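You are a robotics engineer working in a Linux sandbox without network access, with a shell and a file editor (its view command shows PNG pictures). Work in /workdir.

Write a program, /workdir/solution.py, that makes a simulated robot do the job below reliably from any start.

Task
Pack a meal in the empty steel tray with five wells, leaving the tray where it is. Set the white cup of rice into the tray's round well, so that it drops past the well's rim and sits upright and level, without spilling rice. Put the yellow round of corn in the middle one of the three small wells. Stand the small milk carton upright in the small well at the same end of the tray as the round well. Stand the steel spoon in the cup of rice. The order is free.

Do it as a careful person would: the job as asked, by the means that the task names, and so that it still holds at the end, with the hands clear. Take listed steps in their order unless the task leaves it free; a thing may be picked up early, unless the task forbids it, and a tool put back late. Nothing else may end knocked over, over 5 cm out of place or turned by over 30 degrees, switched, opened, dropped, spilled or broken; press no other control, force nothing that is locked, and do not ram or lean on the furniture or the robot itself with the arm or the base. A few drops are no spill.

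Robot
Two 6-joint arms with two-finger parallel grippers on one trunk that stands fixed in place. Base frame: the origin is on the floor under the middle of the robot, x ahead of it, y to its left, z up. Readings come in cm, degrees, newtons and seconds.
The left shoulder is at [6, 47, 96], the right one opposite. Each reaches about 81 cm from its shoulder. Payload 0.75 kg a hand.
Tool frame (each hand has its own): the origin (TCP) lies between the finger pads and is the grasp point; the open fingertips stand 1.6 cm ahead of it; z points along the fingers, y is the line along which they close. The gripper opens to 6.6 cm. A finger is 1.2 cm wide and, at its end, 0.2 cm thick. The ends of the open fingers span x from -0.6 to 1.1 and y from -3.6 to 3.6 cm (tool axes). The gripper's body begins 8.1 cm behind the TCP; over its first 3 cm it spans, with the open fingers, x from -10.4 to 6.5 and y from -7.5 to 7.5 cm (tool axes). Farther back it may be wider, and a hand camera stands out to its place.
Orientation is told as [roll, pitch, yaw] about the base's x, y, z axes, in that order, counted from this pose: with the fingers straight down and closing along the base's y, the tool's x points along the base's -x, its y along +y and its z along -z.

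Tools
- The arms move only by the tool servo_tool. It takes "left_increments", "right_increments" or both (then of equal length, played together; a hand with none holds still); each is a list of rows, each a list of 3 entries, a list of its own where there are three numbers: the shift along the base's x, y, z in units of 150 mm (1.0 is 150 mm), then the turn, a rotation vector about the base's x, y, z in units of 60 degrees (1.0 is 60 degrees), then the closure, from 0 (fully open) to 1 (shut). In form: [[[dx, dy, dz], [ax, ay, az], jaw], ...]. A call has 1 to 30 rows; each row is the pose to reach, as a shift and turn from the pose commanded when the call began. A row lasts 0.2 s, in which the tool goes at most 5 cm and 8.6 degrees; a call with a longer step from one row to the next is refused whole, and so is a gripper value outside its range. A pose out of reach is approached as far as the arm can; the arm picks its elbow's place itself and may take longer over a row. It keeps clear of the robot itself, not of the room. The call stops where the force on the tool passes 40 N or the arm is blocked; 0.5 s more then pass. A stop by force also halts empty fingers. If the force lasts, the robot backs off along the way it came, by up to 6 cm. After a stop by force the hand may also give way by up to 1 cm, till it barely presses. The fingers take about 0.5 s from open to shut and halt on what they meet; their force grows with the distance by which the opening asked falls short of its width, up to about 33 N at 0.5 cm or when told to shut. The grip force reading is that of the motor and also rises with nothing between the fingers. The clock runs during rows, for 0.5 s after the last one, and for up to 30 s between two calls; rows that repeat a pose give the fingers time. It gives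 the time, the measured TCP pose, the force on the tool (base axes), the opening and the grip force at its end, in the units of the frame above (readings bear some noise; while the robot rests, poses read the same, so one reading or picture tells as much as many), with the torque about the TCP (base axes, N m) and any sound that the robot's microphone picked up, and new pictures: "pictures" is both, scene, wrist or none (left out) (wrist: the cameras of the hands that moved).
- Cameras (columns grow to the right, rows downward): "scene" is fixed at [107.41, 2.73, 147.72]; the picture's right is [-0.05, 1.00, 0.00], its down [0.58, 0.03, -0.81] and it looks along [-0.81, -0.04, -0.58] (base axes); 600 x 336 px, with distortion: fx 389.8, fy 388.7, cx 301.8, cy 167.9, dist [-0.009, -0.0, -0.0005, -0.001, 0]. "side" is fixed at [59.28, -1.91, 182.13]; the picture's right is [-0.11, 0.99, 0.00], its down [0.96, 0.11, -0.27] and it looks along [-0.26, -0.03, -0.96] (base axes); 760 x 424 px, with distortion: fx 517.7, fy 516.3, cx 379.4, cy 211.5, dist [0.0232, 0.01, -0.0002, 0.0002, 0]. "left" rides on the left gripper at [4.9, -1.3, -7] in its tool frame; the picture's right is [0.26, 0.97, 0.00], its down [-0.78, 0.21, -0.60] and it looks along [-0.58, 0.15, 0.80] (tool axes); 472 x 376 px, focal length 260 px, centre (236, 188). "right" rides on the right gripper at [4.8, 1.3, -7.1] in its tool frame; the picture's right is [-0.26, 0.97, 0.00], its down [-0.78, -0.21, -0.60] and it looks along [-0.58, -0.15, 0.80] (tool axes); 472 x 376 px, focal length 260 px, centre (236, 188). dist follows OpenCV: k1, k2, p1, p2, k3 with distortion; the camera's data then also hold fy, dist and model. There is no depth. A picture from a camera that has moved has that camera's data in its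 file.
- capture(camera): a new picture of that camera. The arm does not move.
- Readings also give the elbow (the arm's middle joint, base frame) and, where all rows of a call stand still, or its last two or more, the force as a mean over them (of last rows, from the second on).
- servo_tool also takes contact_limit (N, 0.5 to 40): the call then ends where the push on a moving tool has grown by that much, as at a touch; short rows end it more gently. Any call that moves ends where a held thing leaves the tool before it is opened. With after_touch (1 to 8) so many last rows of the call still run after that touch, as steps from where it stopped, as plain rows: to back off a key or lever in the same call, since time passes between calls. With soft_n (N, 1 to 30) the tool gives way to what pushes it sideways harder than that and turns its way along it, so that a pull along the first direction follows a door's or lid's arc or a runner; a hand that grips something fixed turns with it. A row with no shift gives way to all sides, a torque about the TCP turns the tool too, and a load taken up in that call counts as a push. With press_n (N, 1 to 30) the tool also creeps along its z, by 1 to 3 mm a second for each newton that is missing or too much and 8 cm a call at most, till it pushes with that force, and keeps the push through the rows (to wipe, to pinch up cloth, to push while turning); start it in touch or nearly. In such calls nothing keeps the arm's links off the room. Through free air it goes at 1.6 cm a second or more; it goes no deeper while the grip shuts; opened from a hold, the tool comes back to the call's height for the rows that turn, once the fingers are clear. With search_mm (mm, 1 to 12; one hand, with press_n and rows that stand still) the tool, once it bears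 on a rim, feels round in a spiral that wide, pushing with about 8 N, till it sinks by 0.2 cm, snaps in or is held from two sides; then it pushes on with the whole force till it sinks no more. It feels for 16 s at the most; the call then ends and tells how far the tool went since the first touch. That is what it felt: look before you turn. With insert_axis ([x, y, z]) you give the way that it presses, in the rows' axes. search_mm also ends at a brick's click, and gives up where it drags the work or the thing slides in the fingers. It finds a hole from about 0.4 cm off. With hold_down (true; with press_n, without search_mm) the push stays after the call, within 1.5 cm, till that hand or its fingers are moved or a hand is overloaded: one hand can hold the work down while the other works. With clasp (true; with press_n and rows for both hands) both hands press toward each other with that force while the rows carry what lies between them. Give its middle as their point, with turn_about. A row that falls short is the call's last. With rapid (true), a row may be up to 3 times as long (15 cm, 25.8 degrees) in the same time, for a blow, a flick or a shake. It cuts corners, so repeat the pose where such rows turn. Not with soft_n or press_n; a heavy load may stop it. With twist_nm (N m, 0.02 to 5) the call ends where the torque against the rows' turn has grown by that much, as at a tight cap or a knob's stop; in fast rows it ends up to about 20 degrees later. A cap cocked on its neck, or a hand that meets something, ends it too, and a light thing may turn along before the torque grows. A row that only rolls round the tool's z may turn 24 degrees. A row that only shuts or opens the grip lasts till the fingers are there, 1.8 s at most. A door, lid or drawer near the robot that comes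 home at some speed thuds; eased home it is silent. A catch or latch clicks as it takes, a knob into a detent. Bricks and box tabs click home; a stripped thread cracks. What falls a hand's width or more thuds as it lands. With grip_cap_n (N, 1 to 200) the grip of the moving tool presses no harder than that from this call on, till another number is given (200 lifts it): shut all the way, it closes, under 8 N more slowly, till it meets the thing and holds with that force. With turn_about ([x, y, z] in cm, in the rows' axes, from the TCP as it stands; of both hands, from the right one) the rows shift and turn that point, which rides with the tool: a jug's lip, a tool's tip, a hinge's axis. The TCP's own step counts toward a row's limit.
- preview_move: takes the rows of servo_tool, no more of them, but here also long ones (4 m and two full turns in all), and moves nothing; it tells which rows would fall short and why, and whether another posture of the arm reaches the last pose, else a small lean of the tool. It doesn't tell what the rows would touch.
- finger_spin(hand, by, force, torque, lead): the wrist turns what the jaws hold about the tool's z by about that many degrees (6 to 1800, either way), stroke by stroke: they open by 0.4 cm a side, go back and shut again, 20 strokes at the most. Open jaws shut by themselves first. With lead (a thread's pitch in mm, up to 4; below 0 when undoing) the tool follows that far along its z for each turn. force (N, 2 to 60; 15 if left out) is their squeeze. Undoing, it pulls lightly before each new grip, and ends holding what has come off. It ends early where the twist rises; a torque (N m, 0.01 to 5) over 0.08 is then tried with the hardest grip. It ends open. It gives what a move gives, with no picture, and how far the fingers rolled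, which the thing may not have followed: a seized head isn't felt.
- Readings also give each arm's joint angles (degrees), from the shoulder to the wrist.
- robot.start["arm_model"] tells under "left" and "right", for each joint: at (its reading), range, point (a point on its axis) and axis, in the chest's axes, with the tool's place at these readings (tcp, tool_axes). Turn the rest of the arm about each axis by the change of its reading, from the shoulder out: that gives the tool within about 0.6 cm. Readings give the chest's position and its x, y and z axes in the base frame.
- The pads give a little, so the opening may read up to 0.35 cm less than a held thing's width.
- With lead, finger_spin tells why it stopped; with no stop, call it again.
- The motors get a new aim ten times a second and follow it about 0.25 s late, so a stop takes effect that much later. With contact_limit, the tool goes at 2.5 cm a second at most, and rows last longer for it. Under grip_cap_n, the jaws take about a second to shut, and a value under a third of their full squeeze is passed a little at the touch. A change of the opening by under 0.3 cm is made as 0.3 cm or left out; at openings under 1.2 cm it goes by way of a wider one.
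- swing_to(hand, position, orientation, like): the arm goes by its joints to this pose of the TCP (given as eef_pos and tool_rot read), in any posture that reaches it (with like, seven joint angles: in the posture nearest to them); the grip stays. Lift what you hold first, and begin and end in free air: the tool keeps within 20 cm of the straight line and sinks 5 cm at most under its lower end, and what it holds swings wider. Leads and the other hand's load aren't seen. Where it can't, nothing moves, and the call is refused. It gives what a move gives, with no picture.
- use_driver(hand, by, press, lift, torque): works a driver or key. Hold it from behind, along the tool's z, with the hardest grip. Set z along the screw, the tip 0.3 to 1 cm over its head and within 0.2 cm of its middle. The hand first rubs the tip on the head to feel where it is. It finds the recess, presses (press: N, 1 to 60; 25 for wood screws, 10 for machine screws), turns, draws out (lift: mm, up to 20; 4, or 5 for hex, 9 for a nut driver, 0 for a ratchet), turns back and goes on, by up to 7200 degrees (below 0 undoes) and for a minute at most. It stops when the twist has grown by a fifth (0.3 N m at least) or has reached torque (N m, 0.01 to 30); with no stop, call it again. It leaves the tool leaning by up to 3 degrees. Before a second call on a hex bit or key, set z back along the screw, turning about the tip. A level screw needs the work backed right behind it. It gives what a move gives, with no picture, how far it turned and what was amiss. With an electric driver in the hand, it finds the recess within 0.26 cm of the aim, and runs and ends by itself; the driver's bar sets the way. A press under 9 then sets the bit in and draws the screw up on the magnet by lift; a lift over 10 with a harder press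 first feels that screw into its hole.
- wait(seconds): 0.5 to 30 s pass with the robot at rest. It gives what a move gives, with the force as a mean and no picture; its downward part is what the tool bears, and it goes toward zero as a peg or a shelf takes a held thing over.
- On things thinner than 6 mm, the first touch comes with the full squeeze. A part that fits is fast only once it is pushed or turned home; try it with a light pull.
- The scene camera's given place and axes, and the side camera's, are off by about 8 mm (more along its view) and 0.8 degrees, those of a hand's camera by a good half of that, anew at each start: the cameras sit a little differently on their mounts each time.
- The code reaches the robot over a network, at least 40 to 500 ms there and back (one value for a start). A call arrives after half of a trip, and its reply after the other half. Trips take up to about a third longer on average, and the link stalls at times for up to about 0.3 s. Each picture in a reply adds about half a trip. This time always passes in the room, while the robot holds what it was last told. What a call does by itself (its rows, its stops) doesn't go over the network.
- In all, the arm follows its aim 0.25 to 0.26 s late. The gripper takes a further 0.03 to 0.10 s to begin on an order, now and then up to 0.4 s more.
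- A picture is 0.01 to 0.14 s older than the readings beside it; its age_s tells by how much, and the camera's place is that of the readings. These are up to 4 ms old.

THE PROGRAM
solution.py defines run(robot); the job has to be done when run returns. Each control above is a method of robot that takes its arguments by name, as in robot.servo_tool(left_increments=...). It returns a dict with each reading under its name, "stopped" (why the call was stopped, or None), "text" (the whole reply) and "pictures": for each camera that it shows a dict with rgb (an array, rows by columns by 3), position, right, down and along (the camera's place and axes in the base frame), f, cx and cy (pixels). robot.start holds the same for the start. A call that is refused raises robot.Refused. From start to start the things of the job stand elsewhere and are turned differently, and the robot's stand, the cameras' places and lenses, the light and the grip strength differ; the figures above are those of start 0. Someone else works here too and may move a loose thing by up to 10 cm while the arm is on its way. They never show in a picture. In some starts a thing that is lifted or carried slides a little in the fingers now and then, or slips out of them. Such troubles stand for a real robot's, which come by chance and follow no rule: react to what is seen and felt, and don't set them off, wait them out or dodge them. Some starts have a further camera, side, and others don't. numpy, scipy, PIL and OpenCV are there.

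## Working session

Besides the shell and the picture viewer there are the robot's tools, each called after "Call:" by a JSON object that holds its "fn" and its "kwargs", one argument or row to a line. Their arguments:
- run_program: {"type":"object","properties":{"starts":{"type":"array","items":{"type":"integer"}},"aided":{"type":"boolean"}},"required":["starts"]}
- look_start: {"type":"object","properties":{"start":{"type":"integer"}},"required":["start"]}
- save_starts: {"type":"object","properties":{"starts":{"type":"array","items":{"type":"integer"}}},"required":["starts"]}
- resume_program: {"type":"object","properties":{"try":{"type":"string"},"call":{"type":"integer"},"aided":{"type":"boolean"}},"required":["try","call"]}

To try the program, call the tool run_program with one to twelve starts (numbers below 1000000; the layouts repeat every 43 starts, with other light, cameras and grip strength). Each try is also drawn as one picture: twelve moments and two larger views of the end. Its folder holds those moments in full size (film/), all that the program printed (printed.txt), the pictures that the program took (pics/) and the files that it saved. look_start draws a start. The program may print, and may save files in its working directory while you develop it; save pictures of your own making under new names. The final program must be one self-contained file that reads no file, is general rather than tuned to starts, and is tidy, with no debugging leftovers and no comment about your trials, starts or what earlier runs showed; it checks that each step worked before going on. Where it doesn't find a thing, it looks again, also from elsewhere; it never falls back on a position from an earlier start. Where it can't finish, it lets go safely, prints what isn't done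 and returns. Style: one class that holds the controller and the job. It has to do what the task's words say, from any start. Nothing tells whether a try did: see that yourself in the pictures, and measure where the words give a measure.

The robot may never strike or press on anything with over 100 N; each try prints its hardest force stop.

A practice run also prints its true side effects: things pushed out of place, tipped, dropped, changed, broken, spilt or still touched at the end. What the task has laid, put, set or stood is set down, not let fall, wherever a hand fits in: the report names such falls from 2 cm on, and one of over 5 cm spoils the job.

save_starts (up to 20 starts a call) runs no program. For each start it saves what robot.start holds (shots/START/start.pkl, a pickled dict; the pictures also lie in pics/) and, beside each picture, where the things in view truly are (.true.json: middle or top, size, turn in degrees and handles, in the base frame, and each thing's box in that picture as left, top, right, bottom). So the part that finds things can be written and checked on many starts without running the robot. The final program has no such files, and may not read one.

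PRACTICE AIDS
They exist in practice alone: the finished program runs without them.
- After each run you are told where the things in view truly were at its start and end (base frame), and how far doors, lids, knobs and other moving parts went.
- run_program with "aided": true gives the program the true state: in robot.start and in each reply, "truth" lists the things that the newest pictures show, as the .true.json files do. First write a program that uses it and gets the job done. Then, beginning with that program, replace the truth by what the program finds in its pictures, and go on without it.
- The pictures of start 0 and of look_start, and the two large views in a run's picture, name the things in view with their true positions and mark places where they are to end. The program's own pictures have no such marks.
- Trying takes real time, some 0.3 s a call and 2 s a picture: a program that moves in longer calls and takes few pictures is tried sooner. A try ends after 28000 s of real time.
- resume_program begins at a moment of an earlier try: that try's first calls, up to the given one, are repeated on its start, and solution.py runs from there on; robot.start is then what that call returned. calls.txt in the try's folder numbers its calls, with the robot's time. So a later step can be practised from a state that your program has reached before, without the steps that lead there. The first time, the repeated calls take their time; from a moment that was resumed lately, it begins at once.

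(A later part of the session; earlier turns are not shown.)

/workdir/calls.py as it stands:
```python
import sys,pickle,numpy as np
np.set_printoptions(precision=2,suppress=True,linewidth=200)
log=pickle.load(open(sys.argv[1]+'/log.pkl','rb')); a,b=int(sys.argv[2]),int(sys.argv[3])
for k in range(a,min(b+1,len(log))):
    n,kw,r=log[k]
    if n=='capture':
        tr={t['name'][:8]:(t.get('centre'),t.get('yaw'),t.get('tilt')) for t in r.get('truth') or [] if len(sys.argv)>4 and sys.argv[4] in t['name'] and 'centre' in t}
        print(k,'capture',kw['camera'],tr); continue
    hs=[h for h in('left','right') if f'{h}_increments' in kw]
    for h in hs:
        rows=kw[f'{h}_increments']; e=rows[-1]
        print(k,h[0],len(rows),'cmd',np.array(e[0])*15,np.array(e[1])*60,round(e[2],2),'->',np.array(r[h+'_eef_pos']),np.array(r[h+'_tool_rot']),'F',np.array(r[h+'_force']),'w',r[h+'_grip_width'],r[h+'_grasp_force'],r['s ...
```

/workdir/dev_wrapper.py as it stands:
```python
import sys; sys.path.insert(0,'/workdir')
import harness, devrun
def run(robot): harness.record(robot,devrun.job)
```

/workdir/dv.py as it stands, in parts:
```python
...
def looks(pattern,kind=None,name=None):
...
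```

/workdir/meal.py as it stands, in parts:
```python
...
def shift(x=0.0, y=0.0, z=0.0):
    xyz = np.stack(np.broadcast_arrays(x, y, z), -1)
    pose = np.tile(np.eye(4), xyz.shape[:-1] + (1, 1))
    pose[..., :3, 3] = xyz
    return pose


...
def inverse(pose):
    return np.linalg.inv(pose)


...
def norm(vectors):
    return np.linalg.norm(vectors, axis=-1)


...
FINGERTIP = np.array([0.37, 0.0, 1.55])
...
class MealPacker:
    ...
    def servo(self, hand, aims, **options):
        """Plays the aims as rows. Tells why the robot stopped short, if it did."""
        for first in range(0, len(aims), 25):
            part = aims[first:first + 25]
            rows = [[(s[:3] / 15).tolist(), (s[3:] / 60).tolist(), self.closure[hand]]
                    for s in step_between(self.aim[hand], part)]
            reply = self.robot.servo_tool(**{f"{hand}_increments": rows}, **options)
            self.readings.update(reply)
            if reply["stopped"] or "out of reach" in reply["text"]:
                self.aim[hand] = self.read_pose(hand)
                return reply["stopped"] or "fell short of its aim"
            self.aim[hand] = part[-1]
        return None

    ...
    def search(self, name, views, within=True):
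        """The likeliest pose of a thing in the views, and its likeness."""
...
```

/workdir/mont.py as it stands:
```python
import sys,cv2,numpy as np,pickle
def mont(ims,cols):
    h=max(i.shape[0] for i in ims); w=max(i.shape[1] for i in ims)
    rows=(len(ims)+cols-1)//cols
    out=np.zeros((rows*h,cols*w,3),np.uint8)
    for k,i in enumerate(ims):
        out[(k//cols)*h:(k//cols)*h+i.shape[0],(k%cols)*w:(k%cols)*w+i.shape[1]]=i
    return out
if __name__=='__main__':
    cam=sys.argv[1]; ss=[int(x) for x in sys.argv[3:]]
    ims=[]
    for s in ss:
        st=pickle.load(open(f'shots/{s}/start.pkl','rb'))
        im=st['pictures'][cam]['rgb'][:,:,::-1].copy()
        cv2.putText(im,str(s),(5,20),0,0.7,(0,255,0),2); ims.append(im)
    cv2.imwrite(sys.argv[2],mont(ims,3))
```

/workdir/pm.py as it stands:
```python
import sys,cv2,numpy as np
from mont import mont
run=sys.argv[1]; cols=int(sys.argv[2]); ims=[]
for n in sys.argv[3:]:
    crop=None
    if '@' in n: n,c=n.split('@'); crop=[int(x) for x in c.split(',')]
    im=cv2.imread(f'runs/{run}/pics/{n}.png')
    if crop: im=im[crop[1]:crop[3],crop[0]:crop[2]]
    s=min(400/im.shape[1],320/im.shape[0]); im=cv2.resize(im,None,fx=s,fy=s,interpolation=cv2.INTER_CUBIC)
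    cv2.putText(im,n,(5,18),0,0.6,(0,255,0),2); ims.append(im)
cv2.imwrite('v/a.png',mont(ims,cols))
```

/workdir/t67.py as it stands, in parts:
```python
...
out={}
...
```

View /workdir/v/a.png

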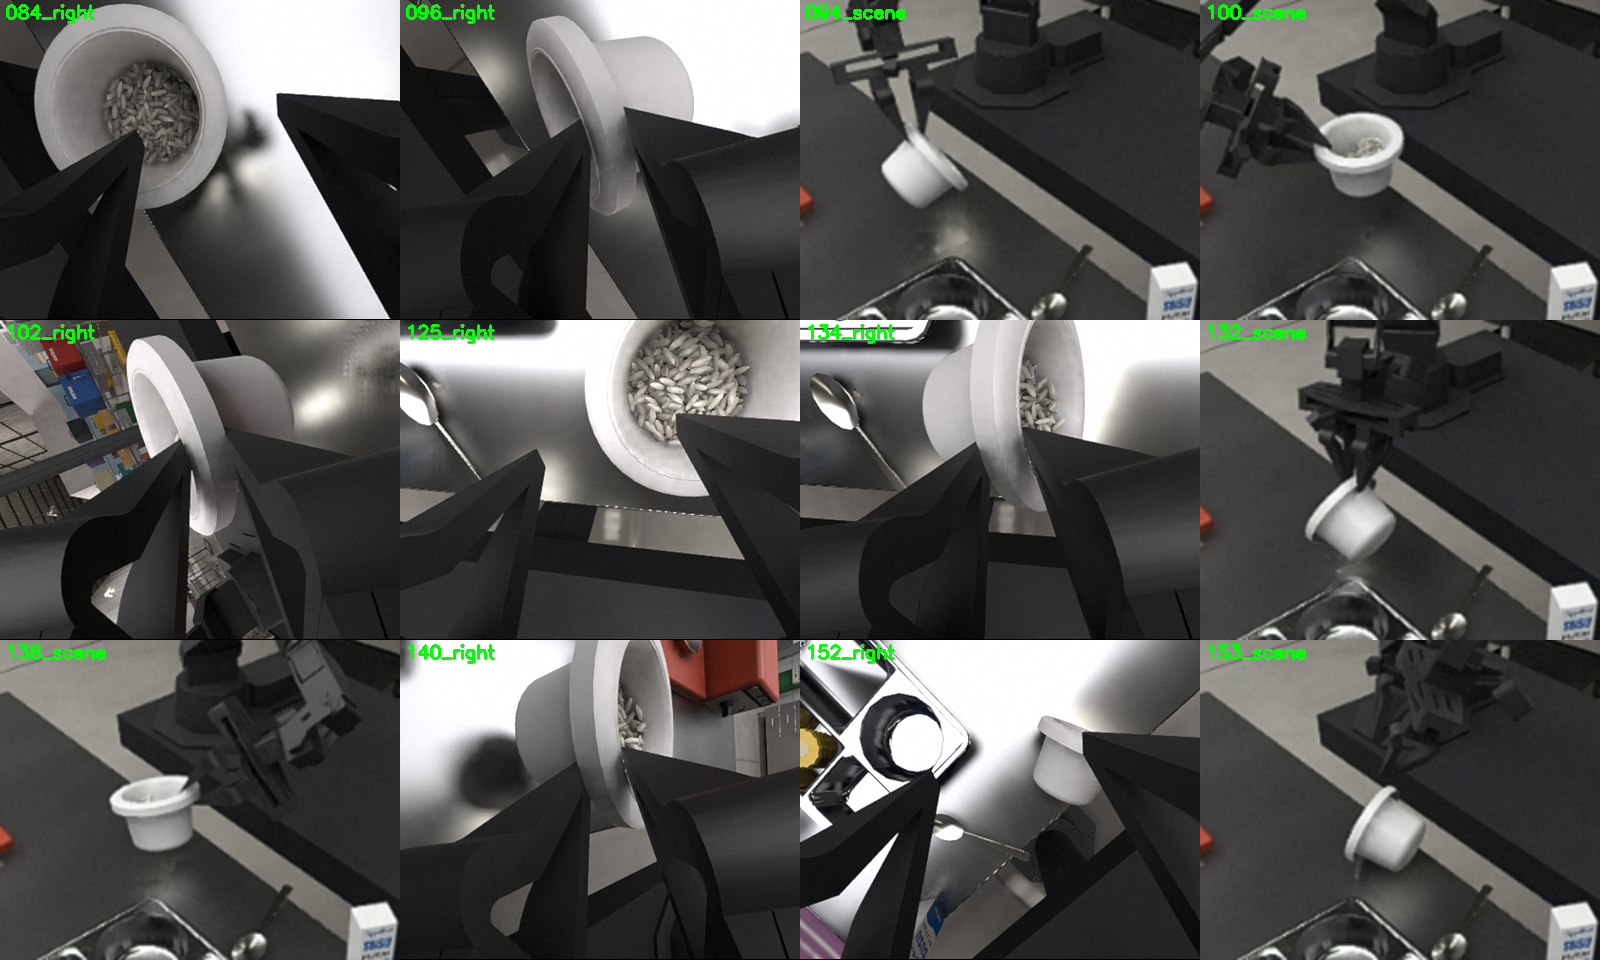

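```bash
cd /workdir; ls runs/036_start33/pics | grep png | tr '\n' ' ' | cut -c600-; echo; sed -n 125,165p runs/036_start33/calls.txt | tr '\n' ';' | sed 's/servo_tool/S/g; s/capture/c/g; s/ s / /g'; echo; grep -h "load cup\|plan cup\|shut cup" runs/03[0-5]_*/out.txt | grep -v "put plan" | head -12 | cut -c1-200
```

```text
de.png 138_left.png 149_scene.png 150_side.png 151_left.png 165_left.png 166_scene.png 167_side.png 170_right.png 174_right.png 182_scene.png 183_side.png 184_right.png 191_scene.png 192_side.png 194_left.png 196_left.png 201_scene.png 202_side.png 204_left.png 206_left.png 211_scene.png 212_side.png 214_left.png 216_left.png 221_scene.png 222_side.png 224_left.png 226_left.png 233_right.png 236_right.png 245_scene.png 246_side.png 247_right.png 251_scene.png 252_side.png 253_right.png 269_right.png 270_scene.png 271_side.png 

125 240.5 S;126 240.5 c;127 240.7 c;128 240.9 c;129 242.2 S;130 243.8 S;131 244.7 S;132 245.7 S;133 247.3 S;134 248.2 S;135 249.2 S;136 252.8 S;137 254.6 S;138 257.2 S;139 258.5 S;140 260.7 S;141 260.7 c;142 260.9 c;143 261.1 c;144 267.8 S;145 272.2 S;146 272.2 c;147 274.3 S;148 276.5 S;149 276.6 c;150 278.6 S;151 280.2 S;152 281.8 S;153 282.7 S;154 283.7 S;155 286.5 S;156 289.0 S;157 289.1 c;158 289.2 c;159 289.4 c;160 292.2 S;161 295.3 S;162 296.7 S;163 297.6 S;164 299.2 S;165 303.2 S;
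[55 t130] plan cup right m1.00 pick[ 45.92 -35.58  91.18] t25 put[53.42 -6.91 91.44] t25 e0 
[67 t160] shut cup 1.62 25.50
[70 t163] load cup [ 43.91 -33.93  93.53] y3 t36 0.40 [ -0.29   4.6    1.9  -34.26   3.18 -16.01] 1.62
[75 t174] load cup [49.09 -5.11 95.97] y-33 t0 0.59 [-0.15 -0.17  0.12  0.56 -0.56  0.05] 1.62
[60 t126] plan cup right m1.00 pick[ 37.57 -29.65  91.38] t0 put[43.37 -8.38 91.65] t0 e0 
[71 t150] shut cup 1.62 21.00
[74 t153] load cup [ 38.16 -25.66  95.23] y-2 t13 0.50 [ 0.01 -1.02  0.79 10.65  1.58  0.82] 1.44
[77 t158] load cup [46.43 -5.05 96.11] y-30 t3 0.62 [ 0.06  0.45 -0.09 -2.94  0.62  0.1 ] 1.44
[85 t170] plan cup right m1.00 pick[ 39.56 -34.34  91.38] t15 put[ 58.23 -18.24  91.71] t15 e0 
[95 t189] shut cup 1.63 24.00
[98 t192] load cup [ 39.36 -38.76  96.29] y2 t2 0.50 [-0.15 -0.1   0.5  -1.82 -0.07 -0.66] 1.45
[101 t196] load cup [ 60.22 -22.01  94.83] y29 t7 0.54 [-0.32  0.67  0.6  -5.16 -4.42  1.34] 1.45
```

```bash
cd /workdir; python pm.py 036_start33 4 174_right 184_right 182_scene@200,60,440,252 183_side 191_scene@200,60,440,252 192_side 194_left 196_left
cat > t80.py <<'E'
import glob,re,numpy as np,pickle
rows=[]
for f in sorted(glob.glob('runs/0[23]*/out.txt')):
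    if int(f[5:8])<24: continue
    L=open(f).read().split('\n'); plan=None; 
    for i,l in enumerate(L):
        m=re.search(r'\] plan cup (\w+) m\S+ pick\[(.*?)\] t(\d+)',l)
        if m: plan=(m[1],[float(x) for x in m[2].split()],int(m[3])); st=0
        m=re.search(r'at grip cup \[(.*?)\]',l)
        if m: ag=[float(x) for x in m[1].split()]
        m=re.search(r'shut cup (\S+) (\S+)',l)
        if m and plan:
            w,F=float(m[1]),float(m[2]); nx=L[i+1]
            m=re.search(r'load cup \[.*?\] y\S+ t(\d+).* (\S+)$',nx)
            rows.append((f[5:-8],plan[0],plan[1][2],plan[2],w,F,int(m[1]) if m else -1,float(m[2]) if m else 0,ag[2]))
import collections
for key,name in ((lambda r:r[3],'tilt'),(lambda r:int(r[5]//2*2),'force'),(lambda r:round(r[4],1),'width'),(lambda r:round(r[2]*4)/4,'z')):
    d=collections.defaultdict(list)
    for r in rows: d[key(r)].append(r[6])
    print(name)
    for k in sorted(d): print('  ',k,len(d[k]),sorted(d[k]))
E
python t80.py
```

```text
tilt
   0 17 [-1, 3, 3, 3, 6, 7, 10, 11, 11, 11, 11, 12, 12, 12, 12, 13, 16]
   10 1 [15]
   15 16 [2, 2, 2, 2, 3, 3, 3, 3, 4, 4, 5, 5, 6, 6, 7, 9]
   25 31 [2, 2, 2, 3, 3, 4, 4, 4, 4, 5, 5, 5, 5, 5, 6, 6, 6, 6, 6, 6, 7, 7, 7, 7, 7, 8, 11, 12, 12, 14, 36]
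   35 15 [-1, 3, 3, 3, 3, 3, 3, 4, 4, 4, 4, 5, 7, 7, 11]
   40 8 [0, 1, 1, 2, 2, 4, 6, 13]
   45 3 [10, 11, 27]
force
   18 2 [12, 15]
   20 23 [0, 2, 3, 3, 3, 3, 4, 4, 4, 4, 5, 6, 6, 6, 7, 7, 7, 8, 9, 11, 12, 13, 14]
   22 29 [1, 2, 2, 2, 2, 3, 3, 3, 4, 4, 4, 5, 5, 6, 6, 6, 6, 7, 7, 7, 11, 11, 11, 11, 12, 12, 12, 13, 16]
   24 28 [-1, 1, 2, 2, 2, 2, 3, 3, 3, 3, 3, 3, 4, 4, 5, 5, 5, 6, 7, 7, 7, 10, 10, 11, 11, 12, 27, 36]
   26 9 [-1, 3, 3, 4, 4, 5, 5, 6, 6]
width
   1.5 11 [2, 3, 3, 4, 4, 5, 6, 6, 12, 12, 15]
   1.6 70 [-1, -1, 0, 1, 2, 2, 2, 2, 2, 2, 2, 3, 3, 3, 3, 3, 3, 3, 3, 3, 3, 3, 3, 3, 4, 4, 4, 4, 4, 4, 4, 5, 5, 5, 5, 5, 5, 5, 6, 6, 6, 6, 6, 6, 6, 7, 7, 7, 7, 7, 7, 7, 7, 8, 9, 10, 11, 11, 11, 11, 11, 11, 12, 12, 12, 12, 13, 13, 16, 36]
   1.7 7 [1, 2, 4, 4, 6, 7, 14]
   1.9 3 [10, 11, 27]
z
   91.0 5 [6, 6, 10, 11, 27]
   91.25 31 [2, 2, 2, 2, 2, 2, 3, 3, 3, 3, 3, 4, 4, 5, 5, 5, 6, 6, 7, 7, 7, 7, 10, 11, 11, 12, 12, 12, 12, 14, 36]
   91.5 35 [-1, -1, 1, 2, 2, 3, 3, 3, 3, 3, 3, 3, 3, 4, 4, 4, 4, 4, 4, 5, 5, 5, 6, 6, 6, 7, 7, 9, 11, 11, 11, 12, 12, 13, 16]
   91.75 16 [3, 4, 4, 4, 5, 5, 6, 6, 6, 7, 7, 7, 8, 11, 13, 15]
   92.0 3 [1, 2, 3]
   92.5 1 [0]
```

View /workdir/v/a.png

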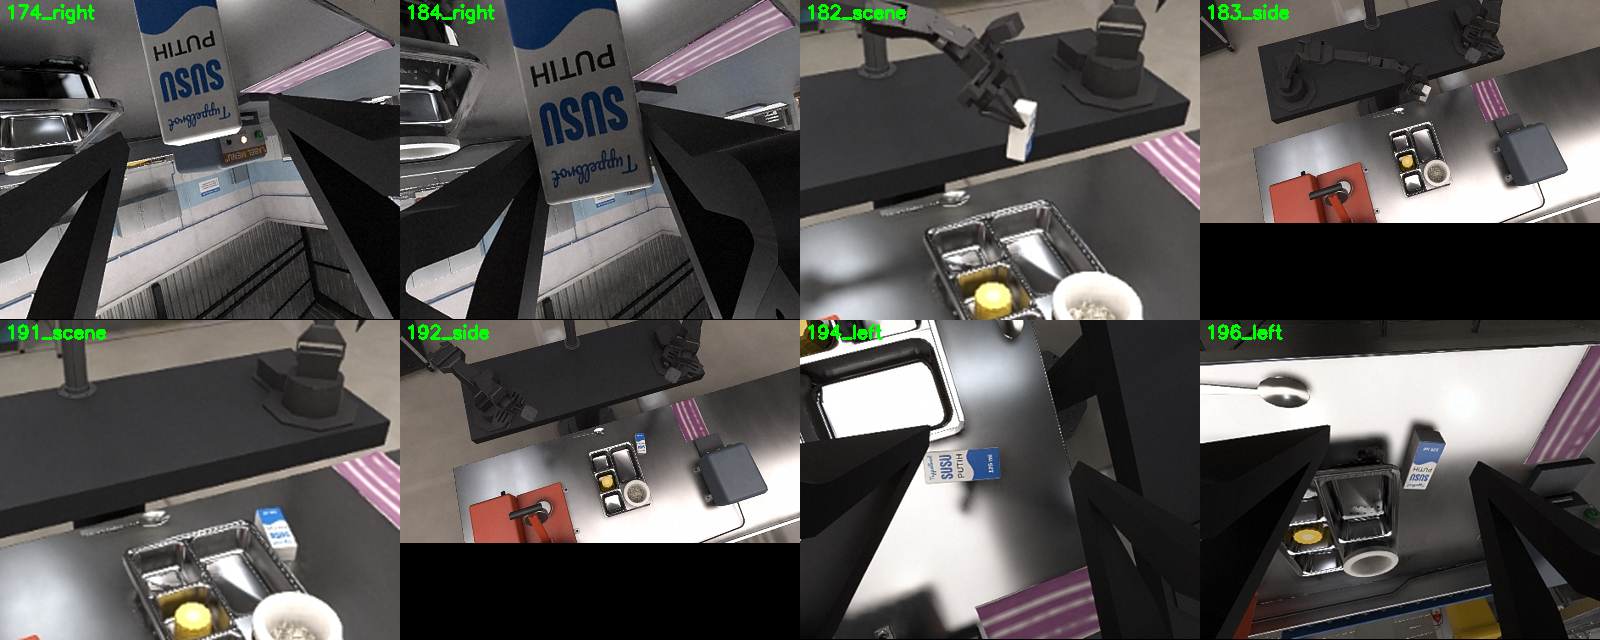

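```bash
cd /workdir; cp dev_wrapper.py solution.py
```

```text
(no output)
```

Call:
{"fn": "run_program", "kwargs": {
  "starts": [40],
  "aided": true
}}

```text
start 40: the program ran to its end; ended at 335 s after 179 calls; force stops 0; side effects: none; picture: runs/037_start40/film.png
truly, at the start (base frame, cm): rice measuring cup middle [35.4, -22.4, 88.5], turned -4.0 degrees; left meal tray round well top [49.7, -4.6, 85.3], turned -90.0 degrees; corn round middle [45.6, 16.2, 86.8], turned -42.0 degrees; left meal tray middle small well top [58.3, 5.4, 85.3], turned -90.0 degrees; small plain milk carton middle [31.4, 12.0, 89.7], turned -28.0 degrees; left meal tray corner well top [49.0, 5.4, 85.3], turned -90.0 degrees; tasting spoon middle [34.5, -1.4, 85.2], turned 25.0 degrees; counter cloth middle [39.4, 31.8, 85.1], its own corners [[49.5, 25.9, 85.1], [49.4, 26.1, 85.3], [29.4, 26.4, 85.2], [29.5, 26.1, 85.1]], 52% lying open; steel meal tray middle [58.3, 0.0, 87.3], turned -90.0 degrees
truly, at the end (base frame, cm): rice measuring cup middle [49.9, -4.4, 88.9], turned -23.0 degrees; left meal tray round well top [49.7, -4.6, 85.3], turned -90.0 degrees; corn round middle [58.3, 5.3, 87.1], turned -5.0 degrees; left meal tray middle small well top [58.3, 5.4, 85.3], turned -90.0 degrees; small plain milk carton middle [49.5, 4.5, 90.1], turned 0.0 degrees; left meal tray corner well top [49.0, 5.4, 85.3], turned -90.0 degrees; tasting spoon middle [49.3, -8.4, 93.3], turned 80.0 degrees; counter cloth middle [39.4, 31.8, 85.1], its own corners [[49.5, 25.9, 85.1], [49.4, 26.1, 85.3], [29.4, 26.4, 85.2], [29.5, 26.1, 85.1]], 52% lying open; label printer start button middle [58.3, 40.0, 93.2], slid to -0.0 (shut 0.0, open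 0.5); cup sealer lever middle [65.2, -45.0, 110.3], turned to -0.0 degrees (shut 0.0, open 63.0); cup sealer switch middle [48.7, -59.5, 89.0], turned to 0.0 degrees (shut 0.0, open 90.0)
truly, parts that move: label printer start button slides from 0 (shut) to 5 (open) mm: -0 at the start, -0 to -0 on the way, -0 at the end; cup sealer lever turns from 0 (shut) to 63 (open) degrees: -0 at the start, -0 to -0 on the way, -0 at the end; cup sealer switch turns from 0 (shut) to 90 (open) degrees: 0 at the start, 0 to 0 on the way, 0 at the end; packing counter third column first drawer slides from 0 (shut) to 432 (open) mm: 0 at the start, 0 to 0 on the way, 0 at the end; sealing film roll turns from 0 (shut) to 360 (open) degrees: 0 at the start, 0 to 0 on the way, 0 at the end
```

```bash
cd /workdir; cp final_solution.py solution.py; grep "cup" runs/037_start40/out.txt | cut -c1-220; python calls.py runs/037_start40 70 84 | cut -c1-220
```

```text
[29 t67] believe cup [ 35.84 -22.13  88.55] y-0 t0 TRUE d[0.44 0.27 0.05] y-4 t0 0.66
[65 t130] plan cup right m1.00 pick[ 40.03 -23.89  91.19] t25 put[53.63 -6.85 91.44] t25 e0 
[70 t146] rival cup [ 35.83 -22.02  88.66] y0 t0 TRUE d[0.43 0.38 0.16] y-4 t0 0.41
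[70 t146] believe cup [ 35.86 -22.16  89.  ] y-0 t0 TRUE d[0.46 0.24 0.5 ] y-4 t0 0.64
[73 t150] rival cup [ 35.87 -21.98  88.68] y0 t0 TRUE d[0.47 0.42 0.18] y-4 t0 0.43
[73 t150] believe cup [ 35.92 -22.13  88.94] y-0 t0 TRUE d[0.52 0.27 0.44] y-4 t0 0.66
[78 t156] at grip cup [-0.06 -0.05 -0.24 -0.14  0.31 -0.23]
[79 t158] shut cup 1.58 26.30
[83 t161] load cup [ 36.4  -21.98  95.61] y-2 t10 TRUE d[0.4  0.22 0.41] y-5 t12 0.67 [ 0.36  0.77  1.1  -8.7   7.2  -3.1 ] 1.40
[83 t161] inward cup [7 0 0] 1.08 8.08 6.80
[88 t167] load cup [48.53 -5.53 95.88] y-20 t2 TRUE d[0.23 0.37 0.38] y-23 t3 0.70 [-0.    0.03  0.01 -0.57  0.31 -0.37] 1.40
[88 t167] put plan cup right m0.54 pick[52.09 -8.71 98.63] t20 put[53.55 -7.42 91.41] t21 e0 
[94 t179] at put cup [ 0.15 -0.06  0.43  0.24  0.01 -0.1 ] 2.90
[101 t187] believe cup [50.06 -4.05 89.06] y-20 t0 TRUE d[0.16 0.35 0.16] y-23 t0 0.69
[138 t247] believe cup [50.22 -3.95 89.05] y-20 t0 TRUE d[0.32 0.45 0.15] y-23 t0 0.64
[178 t327] believe cup [50.16 -4.04 89.09] y-20 t0 TRUE d[0.26 0.36 0.19] y-23 t0 0.66
70 capture right {}
71 r 3 cmd [0. 0. 0.] [0. 0. 0.] 0.08 -> [ 38.42 -28.31 101.13] [  -2.9   26.3 -109.7] F [-3.1  0.5  2.6] w 6.11 0.2  
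72 r 8 cmd [ 0.83  2.56 -5.72] [0.99 0.48 0.36] 0.08 -> [ 39.38 -25.86  95.56] [  -3.5   27.1 -109.5] F [ 2.9 -1.   7.8] w 6.11 0.2  
73 capture right {}
74 r 3 cmd [0. 0. 0.] [0. 0. 0.] 0.3 -> [ 39.34 -25.83  95.44] [  -3.6   27.  -109.5] F [-2.2 -2.3  3.8] w 4.59 0.0  
75 r 5 cmd [ 0.32  0.78 -1.86] [-0.15  0.16 -0.76] 0.3 -> [ 39.73 -25.13  93.7 ] [  -3.4   26.9 -110.3] F [3.6 0.  6.2] w 4.59 0.0  
76 r 5 cmd [ 0.18  0.83 -1.95] [-0.13  0.36 -0.05] 0.3 -> [ 39.82 -24.36  91.67] [  -4.1   26.6 -110.7] F [ 1.4 -0.7  6.7] w 4.59 0.1  
77 r 2 cmd [0.13 0.01 0.1 ] [-0.14 -0.32 -0.12] 0.3 -> [ 39.81 -24.35  91.56] [  -4.2   26.5 -110.7] F [-4.3 -2.8  3.2] w 4.59 0.2  
78 r 2 cmd [0.15 0.   0.21] [-0.08 -0.44 -0.16] 0.3 -> [ 39.89 -24.41  91.52] [  -4.    26.3 -111. ] F [-4.1 -3.3  3.3] w 4.59 0.1  
79 r 3 cmd [0. 0. 0.] [0. 0. 0.] 1.0 -> [ 39.93 -24.37  91.5 ] [  -3.7   26.2 -111. ] F [ 0.  -1.1  4.1] w 1.58 26.3  
80 r 9 cmd [0. 0. 9.] [0. 0. 0.] 1.0 -> [ 40.04 -24.35  99.02] [  -5.1   24.8 -111.4] F [ -0.8   0.2 -12.3] w 1.4 19.5  
81 capture scene {}
82 capture side {}
83 capture right {}
84 r 8 cmd [ 6.87 -0.47 -1.1 ] [-2.03  1.65 -0.01] 1.0 -> [ 46.74 -24.69  99.31] [  -4.6   23.4 -111.3] F [-7.1 -1.9  0.4] w 1.4 20.2  
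```

```bash
cd /workdir; cat > t81.py <<'E'
import glob,pickle,numpy as np
from meal import *
np.set_printoptions(precision=2,suppress=True,linewidth=170)
R=[]
for f in sorted(glob.glob('runs/0[23]*/looks.pkl')):
    if int(f[5:8])<24: continue
    try: L=pickle.load(open(f,'rb'))
    except Exception: continue
    prev=None
    for d in L or []:
        if d['name']=='cup' and d['kind']=='load' and prev is not None and prev['kind']=='adjust':
            tip=d['tool']@shift(*FINGERTIP)
            a=(inverse(d['prior'])@tip)[:3,3]; b=(inverse(d['pose'])@tip)[:3,3]
            sw=np.degrees(np.arccos(np.clip(d['prior'][:3,2]@d['pose'][:3,2],-1,1)))
            tilt=np.degrees(np.arccos(-(d['prior'][:3,2]@d['tool'][:3,2])))
            zest=prev['pose'][2,3]-85
            R.append((f[5:-10],tilt,zest,a[2],a[2]+zest,norm(a[:2]),b[2],norm(b[:2]),sw,d['lik']))
        prev=d
R.sort(key=lambda r:r[4])
print('run tilt zest tip_before tip_over_counter r_before tip_after r_after swing lik')
for r in R: print(f'{r[0]:14s}',' '.join(f'{x:5.2f}' if k not in(0,7) else f'{x:3.0f}' for k,x in enumerate(r[1:])))
E
python t81.py
```

```text
run tilt zest tip_before tip_over_counter r_before tip_after r_after swing lik
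032_start197    15  0.40  4.17  4.57  4.33  4.24  4.61   3  0.55
030_start145     0  0.04  4.67  4.72  4.55  4.27  4.69  10  0.51
026_start59      0  0.27  4.49  4.76  4.64  4.35  4.45   9  0.61
028_start105    40  0.02  4.83  4.85  4.61  4.88  5.07   3  0.66
029_start137    15  0.23  4.62  4.85  4.40  4.69  4.58   3  0.60
028_start115     0  0.30  4.59  4.89  4.50  4.77  4.69   1  0.28
029_start115    15  0.26  4.65  4.91  4.47  4.88  4.63   3  0.55
032_start204    25  0.41  4.54  4.95  4.68  4.72  4.46  12  0.67
031_start158    15  0.20  4.76  4.96  4.54  4.69  4.54   6  0.59
032_start194    25  0.20  4.76  4.96  4.52  4.95  4.44   4  0.62
033_start175     0  0.35  4.61  4.97  4.45  4.49  4.33  15  0.44
032_start180    15  0.38  4.59  4.97  4.39  4.84  4.39  10  0.61
032_start188     0  0.31  4.67  4.99  4.53  5.04  4.60   8  0.63
031_start154    15  0.40  4.59  4.99  4.53  4.98  4.48   7  0.51
030_start142    25  0.32  4.67  4.99  4.45  5.26  3.89  38  0.40
033_start186     0  0.35  4.65  5.01  4.52  4.70  4.48   8  0.63
029_start115    25  0.31  4.71  5.01  4.44  4.01  4.54  10  0.64
028_start115    25  0.01  5.02  5.03  4.48  4.90  4.62   2  0.44
026_start65     25  0.27  4.77  5.04  4.57  4.63  4.50   2  0.71
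030_start144    15  0.48  4.57  5.05  4.41  4.88  4.66   2  0.50
031_start155     0  0.41  4.65  5.06  4.59  4.82  4.25  10  0.65
029_start140    15  0.47  4.59  5.06  4.53  4.62  4.64   3  0.61
028_start99     25  0.32  4.75  5.07  4.56  4.93  4.59   6  0.54
037_start40     25  0.44  4.64  5.07  4.51  4.82  4.57  12  0.67
033_start173    25  0.43  4.65  5.08  4.39  4.96  4.37   5  0.36
028_start89      0  0.40  4.70  5.10  4.46  5.04  4.50   2  0.53
030_start152    25  0.16  4.94  5.11  4.55  5.58  4.84   9  0.46
030_start149     0  0.50  4.62  5.13  4.53  4.75  4.68  10  0.54
033_start173    25  0.52  4.61  5.13  4.27  4.18  4.05   5  0.32
032_start161    25  0.44  4.70  5.14  4.57  5.32  4.59   9  0.67
033_start183    15  0.37  4.78  5.15  4.38  4.92  4.55   4  0.66
030_start143     0  0.41  4.75  5.15  4.37  4.82  4.32  11  0.50
030_start151    25  0.23  4.93  5.15  4.50  4.94  4.52   4  0.52
033_start176    15  0.52  4.63  5.15  4.36  4.53  4.72   9  0.62
027_start54     15  0.45  4.71  5.16  4.41  4.77  4.56   3  0.55
028_start106     0  0.50  4.67  5.17  4.50  4.86  4.63   4  0.61
033_start204    25  0.41  4.76  5.17  4.56  4.97  4.49   4  0.69
033_start185    25  0.36  4.83  5.19  4.60  4.95  4.56   4  0.62
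031_start187    15  0.44  4.75  5.19  4.47  4.95  4.71   1  0.57
029_start133    15  0.44  4.75  5.19  4.44  5.01  4.68   1  0.59
029_start129    25  0.40  4.79  5.19  4.44  4.95  4.49   3  0.55
031_start158    25  0.49  4.71  5.21  4.63  5.58  4.28   8  0.61
035_start192     0  0.53  4.68  5.21  4.52  4.91  4.42   8  0.59
031_start159     0  0.59  4.63  5.22  4.48  4.74  4.53   5  0.50
032_start172    25  0.33  4.89  5.23  4.54  4.84  4.59   9  0.47
033_start177    15  0.48  4.76  5.23  4.51  5.13  4.61   4  0.35
028_start86     25  0.39  4.85  5.24  4.57  4.93  4.54   5  0.72
028_start112     0  0.50  4.76  5.26  4.49  5.12  4.51   8  0.51
030_start147     0  0.75  4.51  5.26  4.51  4.60  4.44   6  0.72
029_start134    15  0.50  4.77  5.27  4.45  4.79  4.61   4  0.67
031_start160    25  0.36  4.91  5.28  4.61  5.00  4.53   3  0.69
029_start130    25  0.62  4.67  5.29  4.48  4.59  4.42   9  0.60
031_start156    25  0.34  5.05  5.39  4.61  5.28  4.96   3  0.67
029_start141    25  0.34  5.07  5.41  4.61  5.02  4.72   3  0.63
032_start202     0  0.86  4.56  5.42  4.47  4.56  4.40  11  0.68
033_start199    25  0.21  5.21  5.42  4.53  5.75  4.87   4  0.55
033_start190     0  0.26  5.19  5.44  4.62  5.32  4.55   3  0.60
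033_start179    25  0.16  5.30  5.46  4.54  5.21  4.64   6  0.49
028_start96     45  0.52  4.95  5.47  4.56  6.32  4.54  25  0.67
032_start181    25  0.25  5.23  5.48  4.66  5.80  4.62   2  0.60
032_start174    34  0.33  5.16  5.49  4.75  5.73  4.69   6  0.65
029_start138    25  0.26  5.23  5.50  4.58  5.72  4.90   1  0.53
029_start136    25  0.26  5.29  5.55  4.49  5.46  4.86   2  0.63
027_start51     15  0.78  4.80  5.58  4.41  4.60  4.47   3  0.33
031_start182    45  0.65  4.95  5.60  4.54  4.81  4.67  11  0.67
030_start153    35  0.25  5.35  5.60  4.54  5.67  4.82   3  0.60
035_start193    35  0.35  5.27  5.62  4.55  5.61  4.80   2  0.54
029_start96     45  0.56  5.06  5.62  4.51  5.32  4.50   9  0.60
031_start196    35  0.31  5.34  5.65  4.58  5.31  4.62   2  0.67
027_start52     25  0.25  5.40  5.65  4.63  5.32  4.56   3  0.64
030_start146    35  0.50  5.15  5.66  4.48  5.04  4.60   6  0.59
026_start67     35  0.25  5.41  5.66  4.54  5.44  4.78   4  0.51
031_start161    35  0.37  5.31  5.69  4.58  6.10  4.89   5  0.60
030_start149    40  0.11  5.59  5.70  4.45  6.76  4.56  10  0.60
028_start92     40  0.20  5.50  5.70  4.57  4.98  4.96   3  0.50
031_start157    25  0.34  5.36  5.70  4.45  5.62  4.71   3  0.70
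030_start148    40  0.19  5.52  5.71  4.61  5.55  4.60   3  0.65
031_start178    40  0.17  5.55  5.72  4.39  5.51  4.74   2  0.57
032_start202    35  0.37  5.37  5.74  4.53  5.16  4.57   0  0.74
033_start184    25  0.49  5.26  5.75  4.52  5.49  4.83   4  0.56
028_start106    40  0.25  5.52  5.77  4.47  5.27  4.68   3  0.67
028_start107    35  0.35  5.44  5.78  4.61  5.45  4.71   2  0.63
029_start131    35  0.41  5.42  5.83  4.49  5.12  4.62   2  0.53
032_start200    25  0.35  5.48  5.83  4.51  5.37  4.50   5  0.73
031_start159    40  0.33  5.51  5.83  4.59  5.57  4.63   3  0.65
033_start175    35  0.45  5.41  5.86  4.61  5.60  4.78   3  0.61
035_start192    40  0.26  5.63  5.89  4.52  5.26  4.51   3  0.69
032_start189    35  0.43  5.53  5.95  4.49  5.39  4.71   1  0.56
030_start150    35  0.46  5.58  6.04  4.45  5.57  4.50   2  0.44
028_start89     36  0.46  5.65  6.11  4.50  6.24  5.12   9  0.50
```

```bash
cd /workdir; cat > solution.py <<'E'
import numpy as np
def show(r,tag):
    t=[(x['centre'],x.get('tilt')) for x in r.get('truth') or [] if x['name']=='rice measuring cup']
    print(tag,r['t'],r['right_eef_pos'],r['right_tool_rot'],'w',r['right_grip_width'],'g',r['right_grasp_force'],'F',r['right_force'],t,r.get('stopped'))
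def run(robot):
    show(robot.start,'start')
    show(robot.capture(camera='right'),'cap')
    for k in range(9):
        r=robot.servo_tool(right_increments=[[[0,0,1/15],[0,0,0],1.0]],pictures='wrist')
        show(r,k)
E
```

```text
(no output)
```

Call:
{"fn": "resume_program", "kwargs": {
  "try": "036_start40",
  "call": 75,
  "aided": true
}}

```text
start 40: the program crashed; ended at 155 s after 1 calls; force stops 0; side effects: rice cup is still touched; picture: runs/038_start40/film.png
truly, at the start (base frame, cm): rice measuring cup middle [35.4, -22.4, 88.5], turned -4.0 degrees; left meal tray round well top [49.7, -4.6, 85.3], turned -90.0 degrees; corn round middle [45.6, 16.2, 86.8], turned -42.0 degrees; left meal tray middle small well top [58.3, 5.4, 85.3], turned -90.0 degrees; small plain milk carton middle [31.4, 12.0, 89.7], turned -28.0 degrees; left meal tray corner well top [49.0, 5.4, 85.3], turned -90.0 degrees; tasting spoon middle [34.5, -1.4, 85.2], turned 25.0 degrees; counter cloth middle [39.4, 31.8, 85.1], its own corners [[49.5, 25.9, 85.1], [49.4, 26.1, 85.3], [29.4, 26.4, 85.2], [29.5, 26.1, 85.1]], 52% lying open; steel meal tray middle [58.3, 0.0, 87.3], turned -90.0 degrees
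truly, at the end (base frame, cm): rice measuring cup middle [35.2, -22.5, 88.6], turned -3.0 degrees; left meal tray round well top [49.7, -4.6, 85.3], turned -90.0 degrees; corn round middle [58.2, 5.5, 87.1], turned -18.0 degrees; left meal tray middle small well top [58.3, 5.4, 85.3], turned -90.0 degrees; small plain milk carton middle [31.4, 12.0, 89.7], turned -28.0 degrees; left meal tray corner well top [49.0, 5.4, 85.3], turned -90.0 degrees; tasting spoon middle [34.5, -1.4, 85.2], turned 25.0 degrees; steel meal tray middle [58.3, 0.0, 87.3], turned -90.0 degrees; counter cloth middle [39.4, 31.8, 85.1], its own corners [[49.5, 25.9, 85.1], [49.4, 26.1, 85.3], [29.4, 26.4, 85.2], [29.5, 26.1, 85.1]], 52% lying open; cup sealer switch middle [48.7, -59.5, 89.0], turned to 0.0 degrees (shut 0.0, open 90.0); cup sealer lever middle [65.2, -45.0, 110.3], turned to -0.0 degrees (shut 0.0, open 63.0); label printer start button middle [58.3, 40.0, 93.2], slid to -0.0 (shut 0.0, open 0.5); packing counter third column first drawer middle [48.2, 10.0, 67.1], slid to 0.0 (shut 0.0, open 43.2)
truly, parts that move: label printer start button slides from 0 (shut) to 5 (open) mm: -0 at the start, -0 to -0 on the way, -0 at the end; cup sealer lever turns from 0 (shut) to 63 (open) degrees: -0 at the start, -0 to -0 on the way, -0 at the end; cup sealer switch turns from 0 (shut) to 90 (open) degrees: 0 at the start, 0 to 0 on the way, 0 at the end; packing counter third column first drawer slides from 0 (shut) to 432 (open) mm: 0 at the start, 0 to 0 on the way, 0 at the end; sealing film roll turns from 0 (shut) to 360 (open) degrees: 0 at the start, 0 to 0 on the way, 0 at the end; packing counter third column second drawer slides from 0 (shut) to 432 (open) mm: 0 at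 the start, 0 to 0 on the way, 0 at the end
start 154.7 [39.87, -24.42, 91.49] [-4.2, 26.1, -111.1] w 1.58 g 20.9 F [6.1, 1.8, 5.1] [([35.2, -22.5, 88.6], 1)] None
Traceback (most recent call last):
  File "solution.py", line 7, in run
    show(robot.capture(camera='right'),'cap')
    ~~~~^^^^^^^^^^^^^^^^^^^^^^^^^^^^^^^^^^^^^
  File "solution.py", line 4, in show
    print(tag,r['t'],r['right_eef_pos'],r['right_tool_rot'],'w',r['right_grip_width'],'g',r['right_grasp_force'],'F',r['right_force'],t,r.get('stopped'))
              ~^^^^^
KeyError: 't'
```

```bash
cd /workdir; cat > solution.py <<'E'
import numpy as np
def show(r,tag):
    t=[(x['centre'],x.get('tilt')) for x in r.get('truth') or [] if x['name']=='rice measuring cup']
    print(tag,r['t'],r['right_eef_pos'],r['right_tool_rot'],'w',r['right_grip_width'],'g',r['right_grasp_force'],'F',r['right_force'],t,r.get('stopped'))
def run(robot):
    show(robot.start,'start')
    for k in range(9):
        r=robot.servo_tool(right_increments=[[[0,0,1/15],[0,0,0],1.0]],pictures='wrist')
        show(r,k)
E
```

```text
(no output)
```

Call:
{"fn": "resume_program", "kwargs": {
  "try": "036_start40",
  "call": 75,
  "aided": true
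}}

```text
start 40: the program ran to its end; ended at 162 s after 9 calls; force stops 0; side effects: rice cup is still touched; picture: runs/039_start40/film.png
truly, at the start (base frame, cm): rice measuring cup middle [35.4, -22.4, 88.5], turned -4.0 degrees; left meal tray round well top [49.7, -4.6, 85.3], turned -90.0 degrees; corn round middle [45.6, 16.2, 86.8], turned -42.0 degrees; left meal tray middle small well top [58.3, 5.4, 85.3], turned -90.0 degrees; small plain milk carton middle [31.4, 12.0, 89.7], turned -28.0 degrees; left meal tray corner well top [49.0, 5.4, 85.3], turned -90.0 degrees; tasting spoon middle [34.5, -1.4, 85.2], turned 25.0 degrees; counter cloth middle [39.4, 31.8, 85.1], its own corners [[49.5, 25.9, 85.1], [49.4, 26.1, 85.3], [29.4, 26.4, 85.2], [29.5, 26.1, 85.1]], 52% lying open; steel meal tray middle [58.3, 0.0, 87.3], turned -90.0 degrees
truly, at the end (base frame, cm): rice measuring cup middle [35.5, -22.6, 95.1], turned -3.0 degrees; left meal tray round well top [49.7, -4.6, 85.3], turned -90.0 degrees; corn round middle [58.2, 5.5, 87.1], turned -18.0 degrees; left meal tray middle small well top [58.3, 5.4, 85.3], turned -90.0 degrees; small plain milk carton middle [31.4, 12.0, 89.7], turned -28.0 degrees; left meal tray corner well top [49.0, 5.4, 85.3], turned -90.0 degrees; tasting spoon middle [34.5, -1.4, 85.2], turned 25.0 degrees; counter cloth middle [39.4, 31.8, 85.1], its own corners [[49.5, 25.9, 85.1], [49.4, 26.1, 85.3], [29.4, 26.4, 85.2], [29.5, 26.1, 85.1]], 52% lying open; steel meal tray middle [58.3, 0.0, 87.3], turned -90.0 degrees; cup sealer lever middle [65.2, -45.0, 110.3], turned to -0.0 degrees (shut 0.0, open 63.0); cup sealer switch middle [48.7, -59.5, 89.0], turned to 0.0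 degrees (shut 0.0, open 90.0); label printer start button middle [58.3, 40.0, 93.2], slid to -0.0 (shut 0.0, open 0.5)
truly, parts that move: cup sealer switch turns from 0 (shut) to 90 (open) degrees: 0 at the start, 0 to 0 on the way, 0 at the end; cup sealer lever turns from 0 (shut) to 63 (open) degrees: -0 at the start, -0 to -0 on the way, -0 at the end; label printer start button slides from 0 (shut) to 5 (open) mm: -0 at the start, -0 to -0 on the way, -0 at the end; packing counter third column first drawer slides from 0 (shut) to 432 (open) mm: 0 at the start, 0 to 0 on the way, 0 at the end
start 154.7 [39.87, -24.42, 91.49] [-4.2, 26.1, -111.1] w 1.58 g 20.9 F [6.1, 1.8, 5.1] [([35.2, -22.5, 88.6], 1)] None
0 155.5 [39.65, -24.53, 91.54] [-4.9, 25.6, -111.3] w 1.55 g 20.0 F [-0.2, 0.5, -7.4] [([35.0, -22.6, 88.6], 1)] None
1 156.3 [39.46, -24.63, 91.95] [-5.5, 24.8, -111.4] w 1.52 g 18.8 F [0.1, -1.0, -11.6] [([34.9, -22.7, 88.7], 4)] None
2 157.6 [39.41, -24.66, 92.92] [-5.7, 24.7, -111.8] w 1.4 g 32.5 F [-1.3, -0.1, -11.3] [([35.2, -22.6, 89.3], 10)] None
3 158.4 [39.47, -24.62, 93.82] [-5.8, 24.7, -111.6] w 1.4 g 32.8 F [-0.7, 1.2, -12.2] [([35.2, -22.6, 90.2], 10)] None
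4 159.2 [39.46, -24.63, 94.85] [-5.8, 24.7, -111.5] w 1.4 g 32.8 F [-0.7, 0.7, -12.4] [([35.2, -22.6, 91.2], 10)] None
5 160.0 [39.52, -24.63, 95.82] [-5.8, 24.8, -111.6] w 1.4 g 32.8 F [-1.8, 1.1, -11.7] [([35.3, -22.6, 92.2], 10)] None
6 160.8 [39.59, -24.62, 96.71] [-5.7, 24.7, -111.6] w 1.4 g 32.6 F [-0.5, 0.2, -11.8] [([35.4, -22.6, 93.0], 10)] None
7 161.6 [39.57, -24.64, 97.81] [-5.8, 24.7, -111.6] w 1.4 g 32.8 F [-0.9, 0.6, -11.1] [([35.4, -22.6, 94.1], 10)] None
8 162.4 [39.62, -24.61, 98.78] [-5.7, 24.8, -111.6] w 1.4 g 32.8 F [0.2, 0.9, -11.7] [([35.5, -22.6, 95.1], 11)] None
```

```bash
cd /workdir; cat > probe.py <<'E'
import numpy as np
def show(r,tag):
    t=[(x['centre'],x.get('tilt')) for x in r.get('truth') or [] if x['name']=='rice measuring cup']
    print(tag,r['t'],r['right_eef_pos'],r['right_tool_rot'],'w',r['right_grip_width'],'g',r['right_grasp_force'],'F',r['right_force'],t,r.get('stopped'))
def run(robot):
    show(robot.start,'start')
    if CAP: show(robot.servo_tool(right_increments=[[[0,0,0],[0,0,0],1.0]]*3,grip_cap_n=CAP),'regrip')
    z=np.cumsum([1,2,3,3,3,3,2,1,0])/18*9/15
    show(robot.servo_tool(right_increments=[[[0,0,float(a)],[0,0,0],1.0] for a in z],pictures='wrist'),'lift')
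    show(robot.servo_tool(right_increments=[[[0,0,0],[0,0,0],1.0]]*3,pictures='wrist'),'still')
E
(echo "CAP=0"; cat probe.py) > solution.py
```

```text
(no output)
```

Call:
{"fn": "resume_program", "kwargs": {
  "try": "036_start40",
  "call": 75,
  "aided": true
}}

```text
start 40: the program ran to its end; ended at 158 s after 2 calls; force stops 0; side effects: rice cup is still touched; picture: runs/040_start40/film.png
truly, at the start (base frame, cm): rice measuring cup middle [35.4, -22.4, 88.5], turned -4.0 degrees; left meal tray round well top [49.7, -4.6, 85.3], turned -90.0 degrees; corn round middle [45.6, 16.2, 86.8], turned -42.0 degrees; left meal tray middle small well top [58.3, 5.4, 85.3], turned -90.0 degrees; small plain milk carton middle [31.4, 12.0, 89.7], turned -28.0 degrees; left meal tray corner well top [49.0, 5.4, 85.3], turned -90.0 degrees; tasting spoon middle [34.5, -1.4, 85.2], turned 25.0 degrees; counter cloth middle [39.4, 31.8, 85.1], its own corners [[49.5, 25.9, 85.1], [49.4, 26.1, 85.3], [29.4, 26.4, 85.2], [29.5, 26.1, 85.1]], 52% lying open; steel meal tray middle [58.3, 0.0, 87.3], turned -90.0 degrees
truly, at the end (base frame, cm): rice measuring cup middle [35.6, -22.5, 95.2], turned -4.0 degrees; left meal tray round well top [49.7, -4.6, 85.3], turned -90.0 degrees; corn round middle [58.2, 5.5, 87.1], turned -18.0 degrees; left meal tray middle small well top [58.3, 5.4, 85.3], turned -90.0 degrees; small plain milk carton middle [31.4, 12.0, 89.7], turned -28.0 degrees; left meal tray corner well top [49.0, 5.4, 85.3], turned -90.0 degrees; tasting spoon middle [34.5, -1.4, 85.2], turned 25.0 degrees; counter cloth middle [39.4, 31.8, 85.1], its own corners [[49.5, 25.9, 85.1], [49.4, 26.1, 85.3], [29.4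, 26.4, 85.2], [29.5, 26.1, 85.1]], 52% lying open; steel meal tray middle [58.3, 0.0, 87.3], turned -90.0 degrees; cup sealer lever middle [65.2, -45.0, 110.3], turned to -0.0 degrees (shut 0.0, open 63.0); cup sealer switch middle [48.7, -59.5, 89.0], turned to 0.0 degrees (shut 0.0, open 90.0); label printer start button middle [58.3, 40.0, 93.2], slid to -0.0 (shut 0.0, open 0.5)
truly, parts that move: cup sealer switch turns from 0 (shut) to 90 (open) degrees: 0 at the start, 0 to 0 on the way, 0 at the end; cup sealer lever turns from 0 (shut) to 63 (open) degrees: -0 at the start, -0 to -0 on the way, -0 at the end; label printer start button slides from 0 (shut) to 5 (open) mm: -0 at the start, -0 to -0 on the way, -0 at the end; packing counter third column first drawer slides from 0 (shut) to 432 (open) mm: 0 at the start, 0 to 0 on the way, 0 at the end
start 154.7 [39.87, -24.42, 91.49] [-4.2, 26.1, -111.1] w 1.58 g 20.9 F [6.1, 1.8, 5.1] [([35.2, -22.5, 88.6], 1)] None
lift 157.1 [39.62, -24.6, 98.97] [-5.7, 24.8, -111.7] w 1.4 g 32.6 F [0.4, 0.8, -12.3] [([35.6, -22.5, 95.1], 13)] None
still 158.3 [39.68, -24.59, 99.01] [-5.7, 24.8, -111.6] w 1.4 g 33.0 F [0.9, 1.3, -10.5] [([35.6, -22.5, 95.2], 13)] None
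```

```bash
cd /workdir; (echo "CAP=200"; cat probe.py) > solution.py
```

```text
(no output)
```

Call:
{"fn": "resume_program", "kwargs": {
  "try": "036_start40",
  "call": 75,
  "aided": true
}}

```text
start 40: the program ran to its end; ended at 160 s after 3 calls; force stops 0; side effects: none; picture: runs/041_start40/film.png
truly, at the start (base frame, cm): rice measuring cup middle [35.4, -22.4, 88.5], turned -4.0 degrees; left meal tray round well top [49.7, -4.6, 85.3], turned -90.0 degrees; corn round middle [45.6, 16.2, 86.8], turned -42.0 degrees; left meal tray middle small well top [58.3, 5.4, 85.3], turned -90.0 degrees; small plain milk carton middle [31.4, 12.0, 89.7], turned -28.0 degrees; left meal tray corner well top [49.0, 5.4, 85.3], turned -90.0 degrees; tasting spoon middle [34.5, -1.4, 85.2], turned 25.0 degrees; counter cloth middle [39.4, 31.8, 85.1], its own corners [[49.5, 25.9, 85.1], [49.4, 26.1, 85.3], [29.4, 26.4, 85.2], [29.5, 26.1, 85.1]], 52% lying open; steel meal tray middle [58.3, 0.0, 87.3], turned -90.0 degrees
truly, at the end (base frame, cm): rice measuring cup middle [37.0, -22.7, 93.8], turned -5.0 degrees; left meal tray round well top [49.7, -4.6, 85.3], turned -90.0 degrees; corn round middle [58.2, 5.5, 87.1], turned -18.0 degrees; left meal tray middle small well top [58.3, 5.4, 85.3], turned -90.0 degrees; small plain milk carton middle [31.4, 12.0, 89.7], turned -28.0 degrees; left meal tray corner well top [49.0, 5.4, 85.3], turned -90.0 degrees; tasting spoon middle [34.5, -1.4, 85.2], turned 25.0 degrees; counter cloth middle [39.4, 31.8, 85.1], its own corners [[49.5, 25.9, 85.1], [49.4, 26.1, 85.3], [29.4, 26.4, 85.2], [29.5, 26.1, 85.1]], 52% lying open; steel meal tray middle [58.3, 0.0, 87.3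], turned -90.0 degrees; cup sealer lever middle [65.2, -45.0, 110.3], turned to -0.0 degrees (shut 0.0, open 63.0); cup sealer switch middle [48.7, -59.5, 89.0], turned to 0.0 degrees (shut 0.0, open 90.0); label printer start button middle [58.3, 40.0, 93.2], slid to -0.0 (shut 0.0, open 0.5)
truly, parts that move: cup sealer switch turns from 0 (shut) to 90 (open) degrees: 0 at the start, 0 to 0 on the way, 0 at the end; cup sealer lever turns from 0 (shut) to 63 (open) degrees: -0 at the start, -0 to -0 on the way, -0 at the end; label printer start button slides from 0 (shut) to 5 (open) mm: -0 at the start, -0 to -0 on the way, -0 at the end; packing counter third column first drawer slides from 0 (shut) to 432 (open) mm: 0 at the start, 0 to 0 on the way, 0 at the end
start 154.7 [39.87, -24.42, 91.49] [-4.2, 26.1, -111.1] w 1.58 g 20.9 F [6.1, 1.8, 5.1] [([35.2, -22.5, 88.6], 1)] None
regrip 155.9 [39.86, -24.41, 91.5] [-4.1, 26.2, -110.9] w 1.58 g 21.0 F [7.8, 2.3, 4.7] [([35.2, -22.5, 88.6], 1)] None
lift 158.2 [39.74, -24.55, 98.9] [-5.8, 24.4, -111.5] w 1.4 g 32.8 F [-0.8, -0.2, -11.6] [([35.7, -22.5, 95.1], 12)] None
still 159.5 [39.76, -24.55, 98.99] [-5.8, 24.5, -111.5] w 1.52 g 3.2 F [0.5, 0.3, -10.7] [([36.3, -22.6, 94.4], 21)] None
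```

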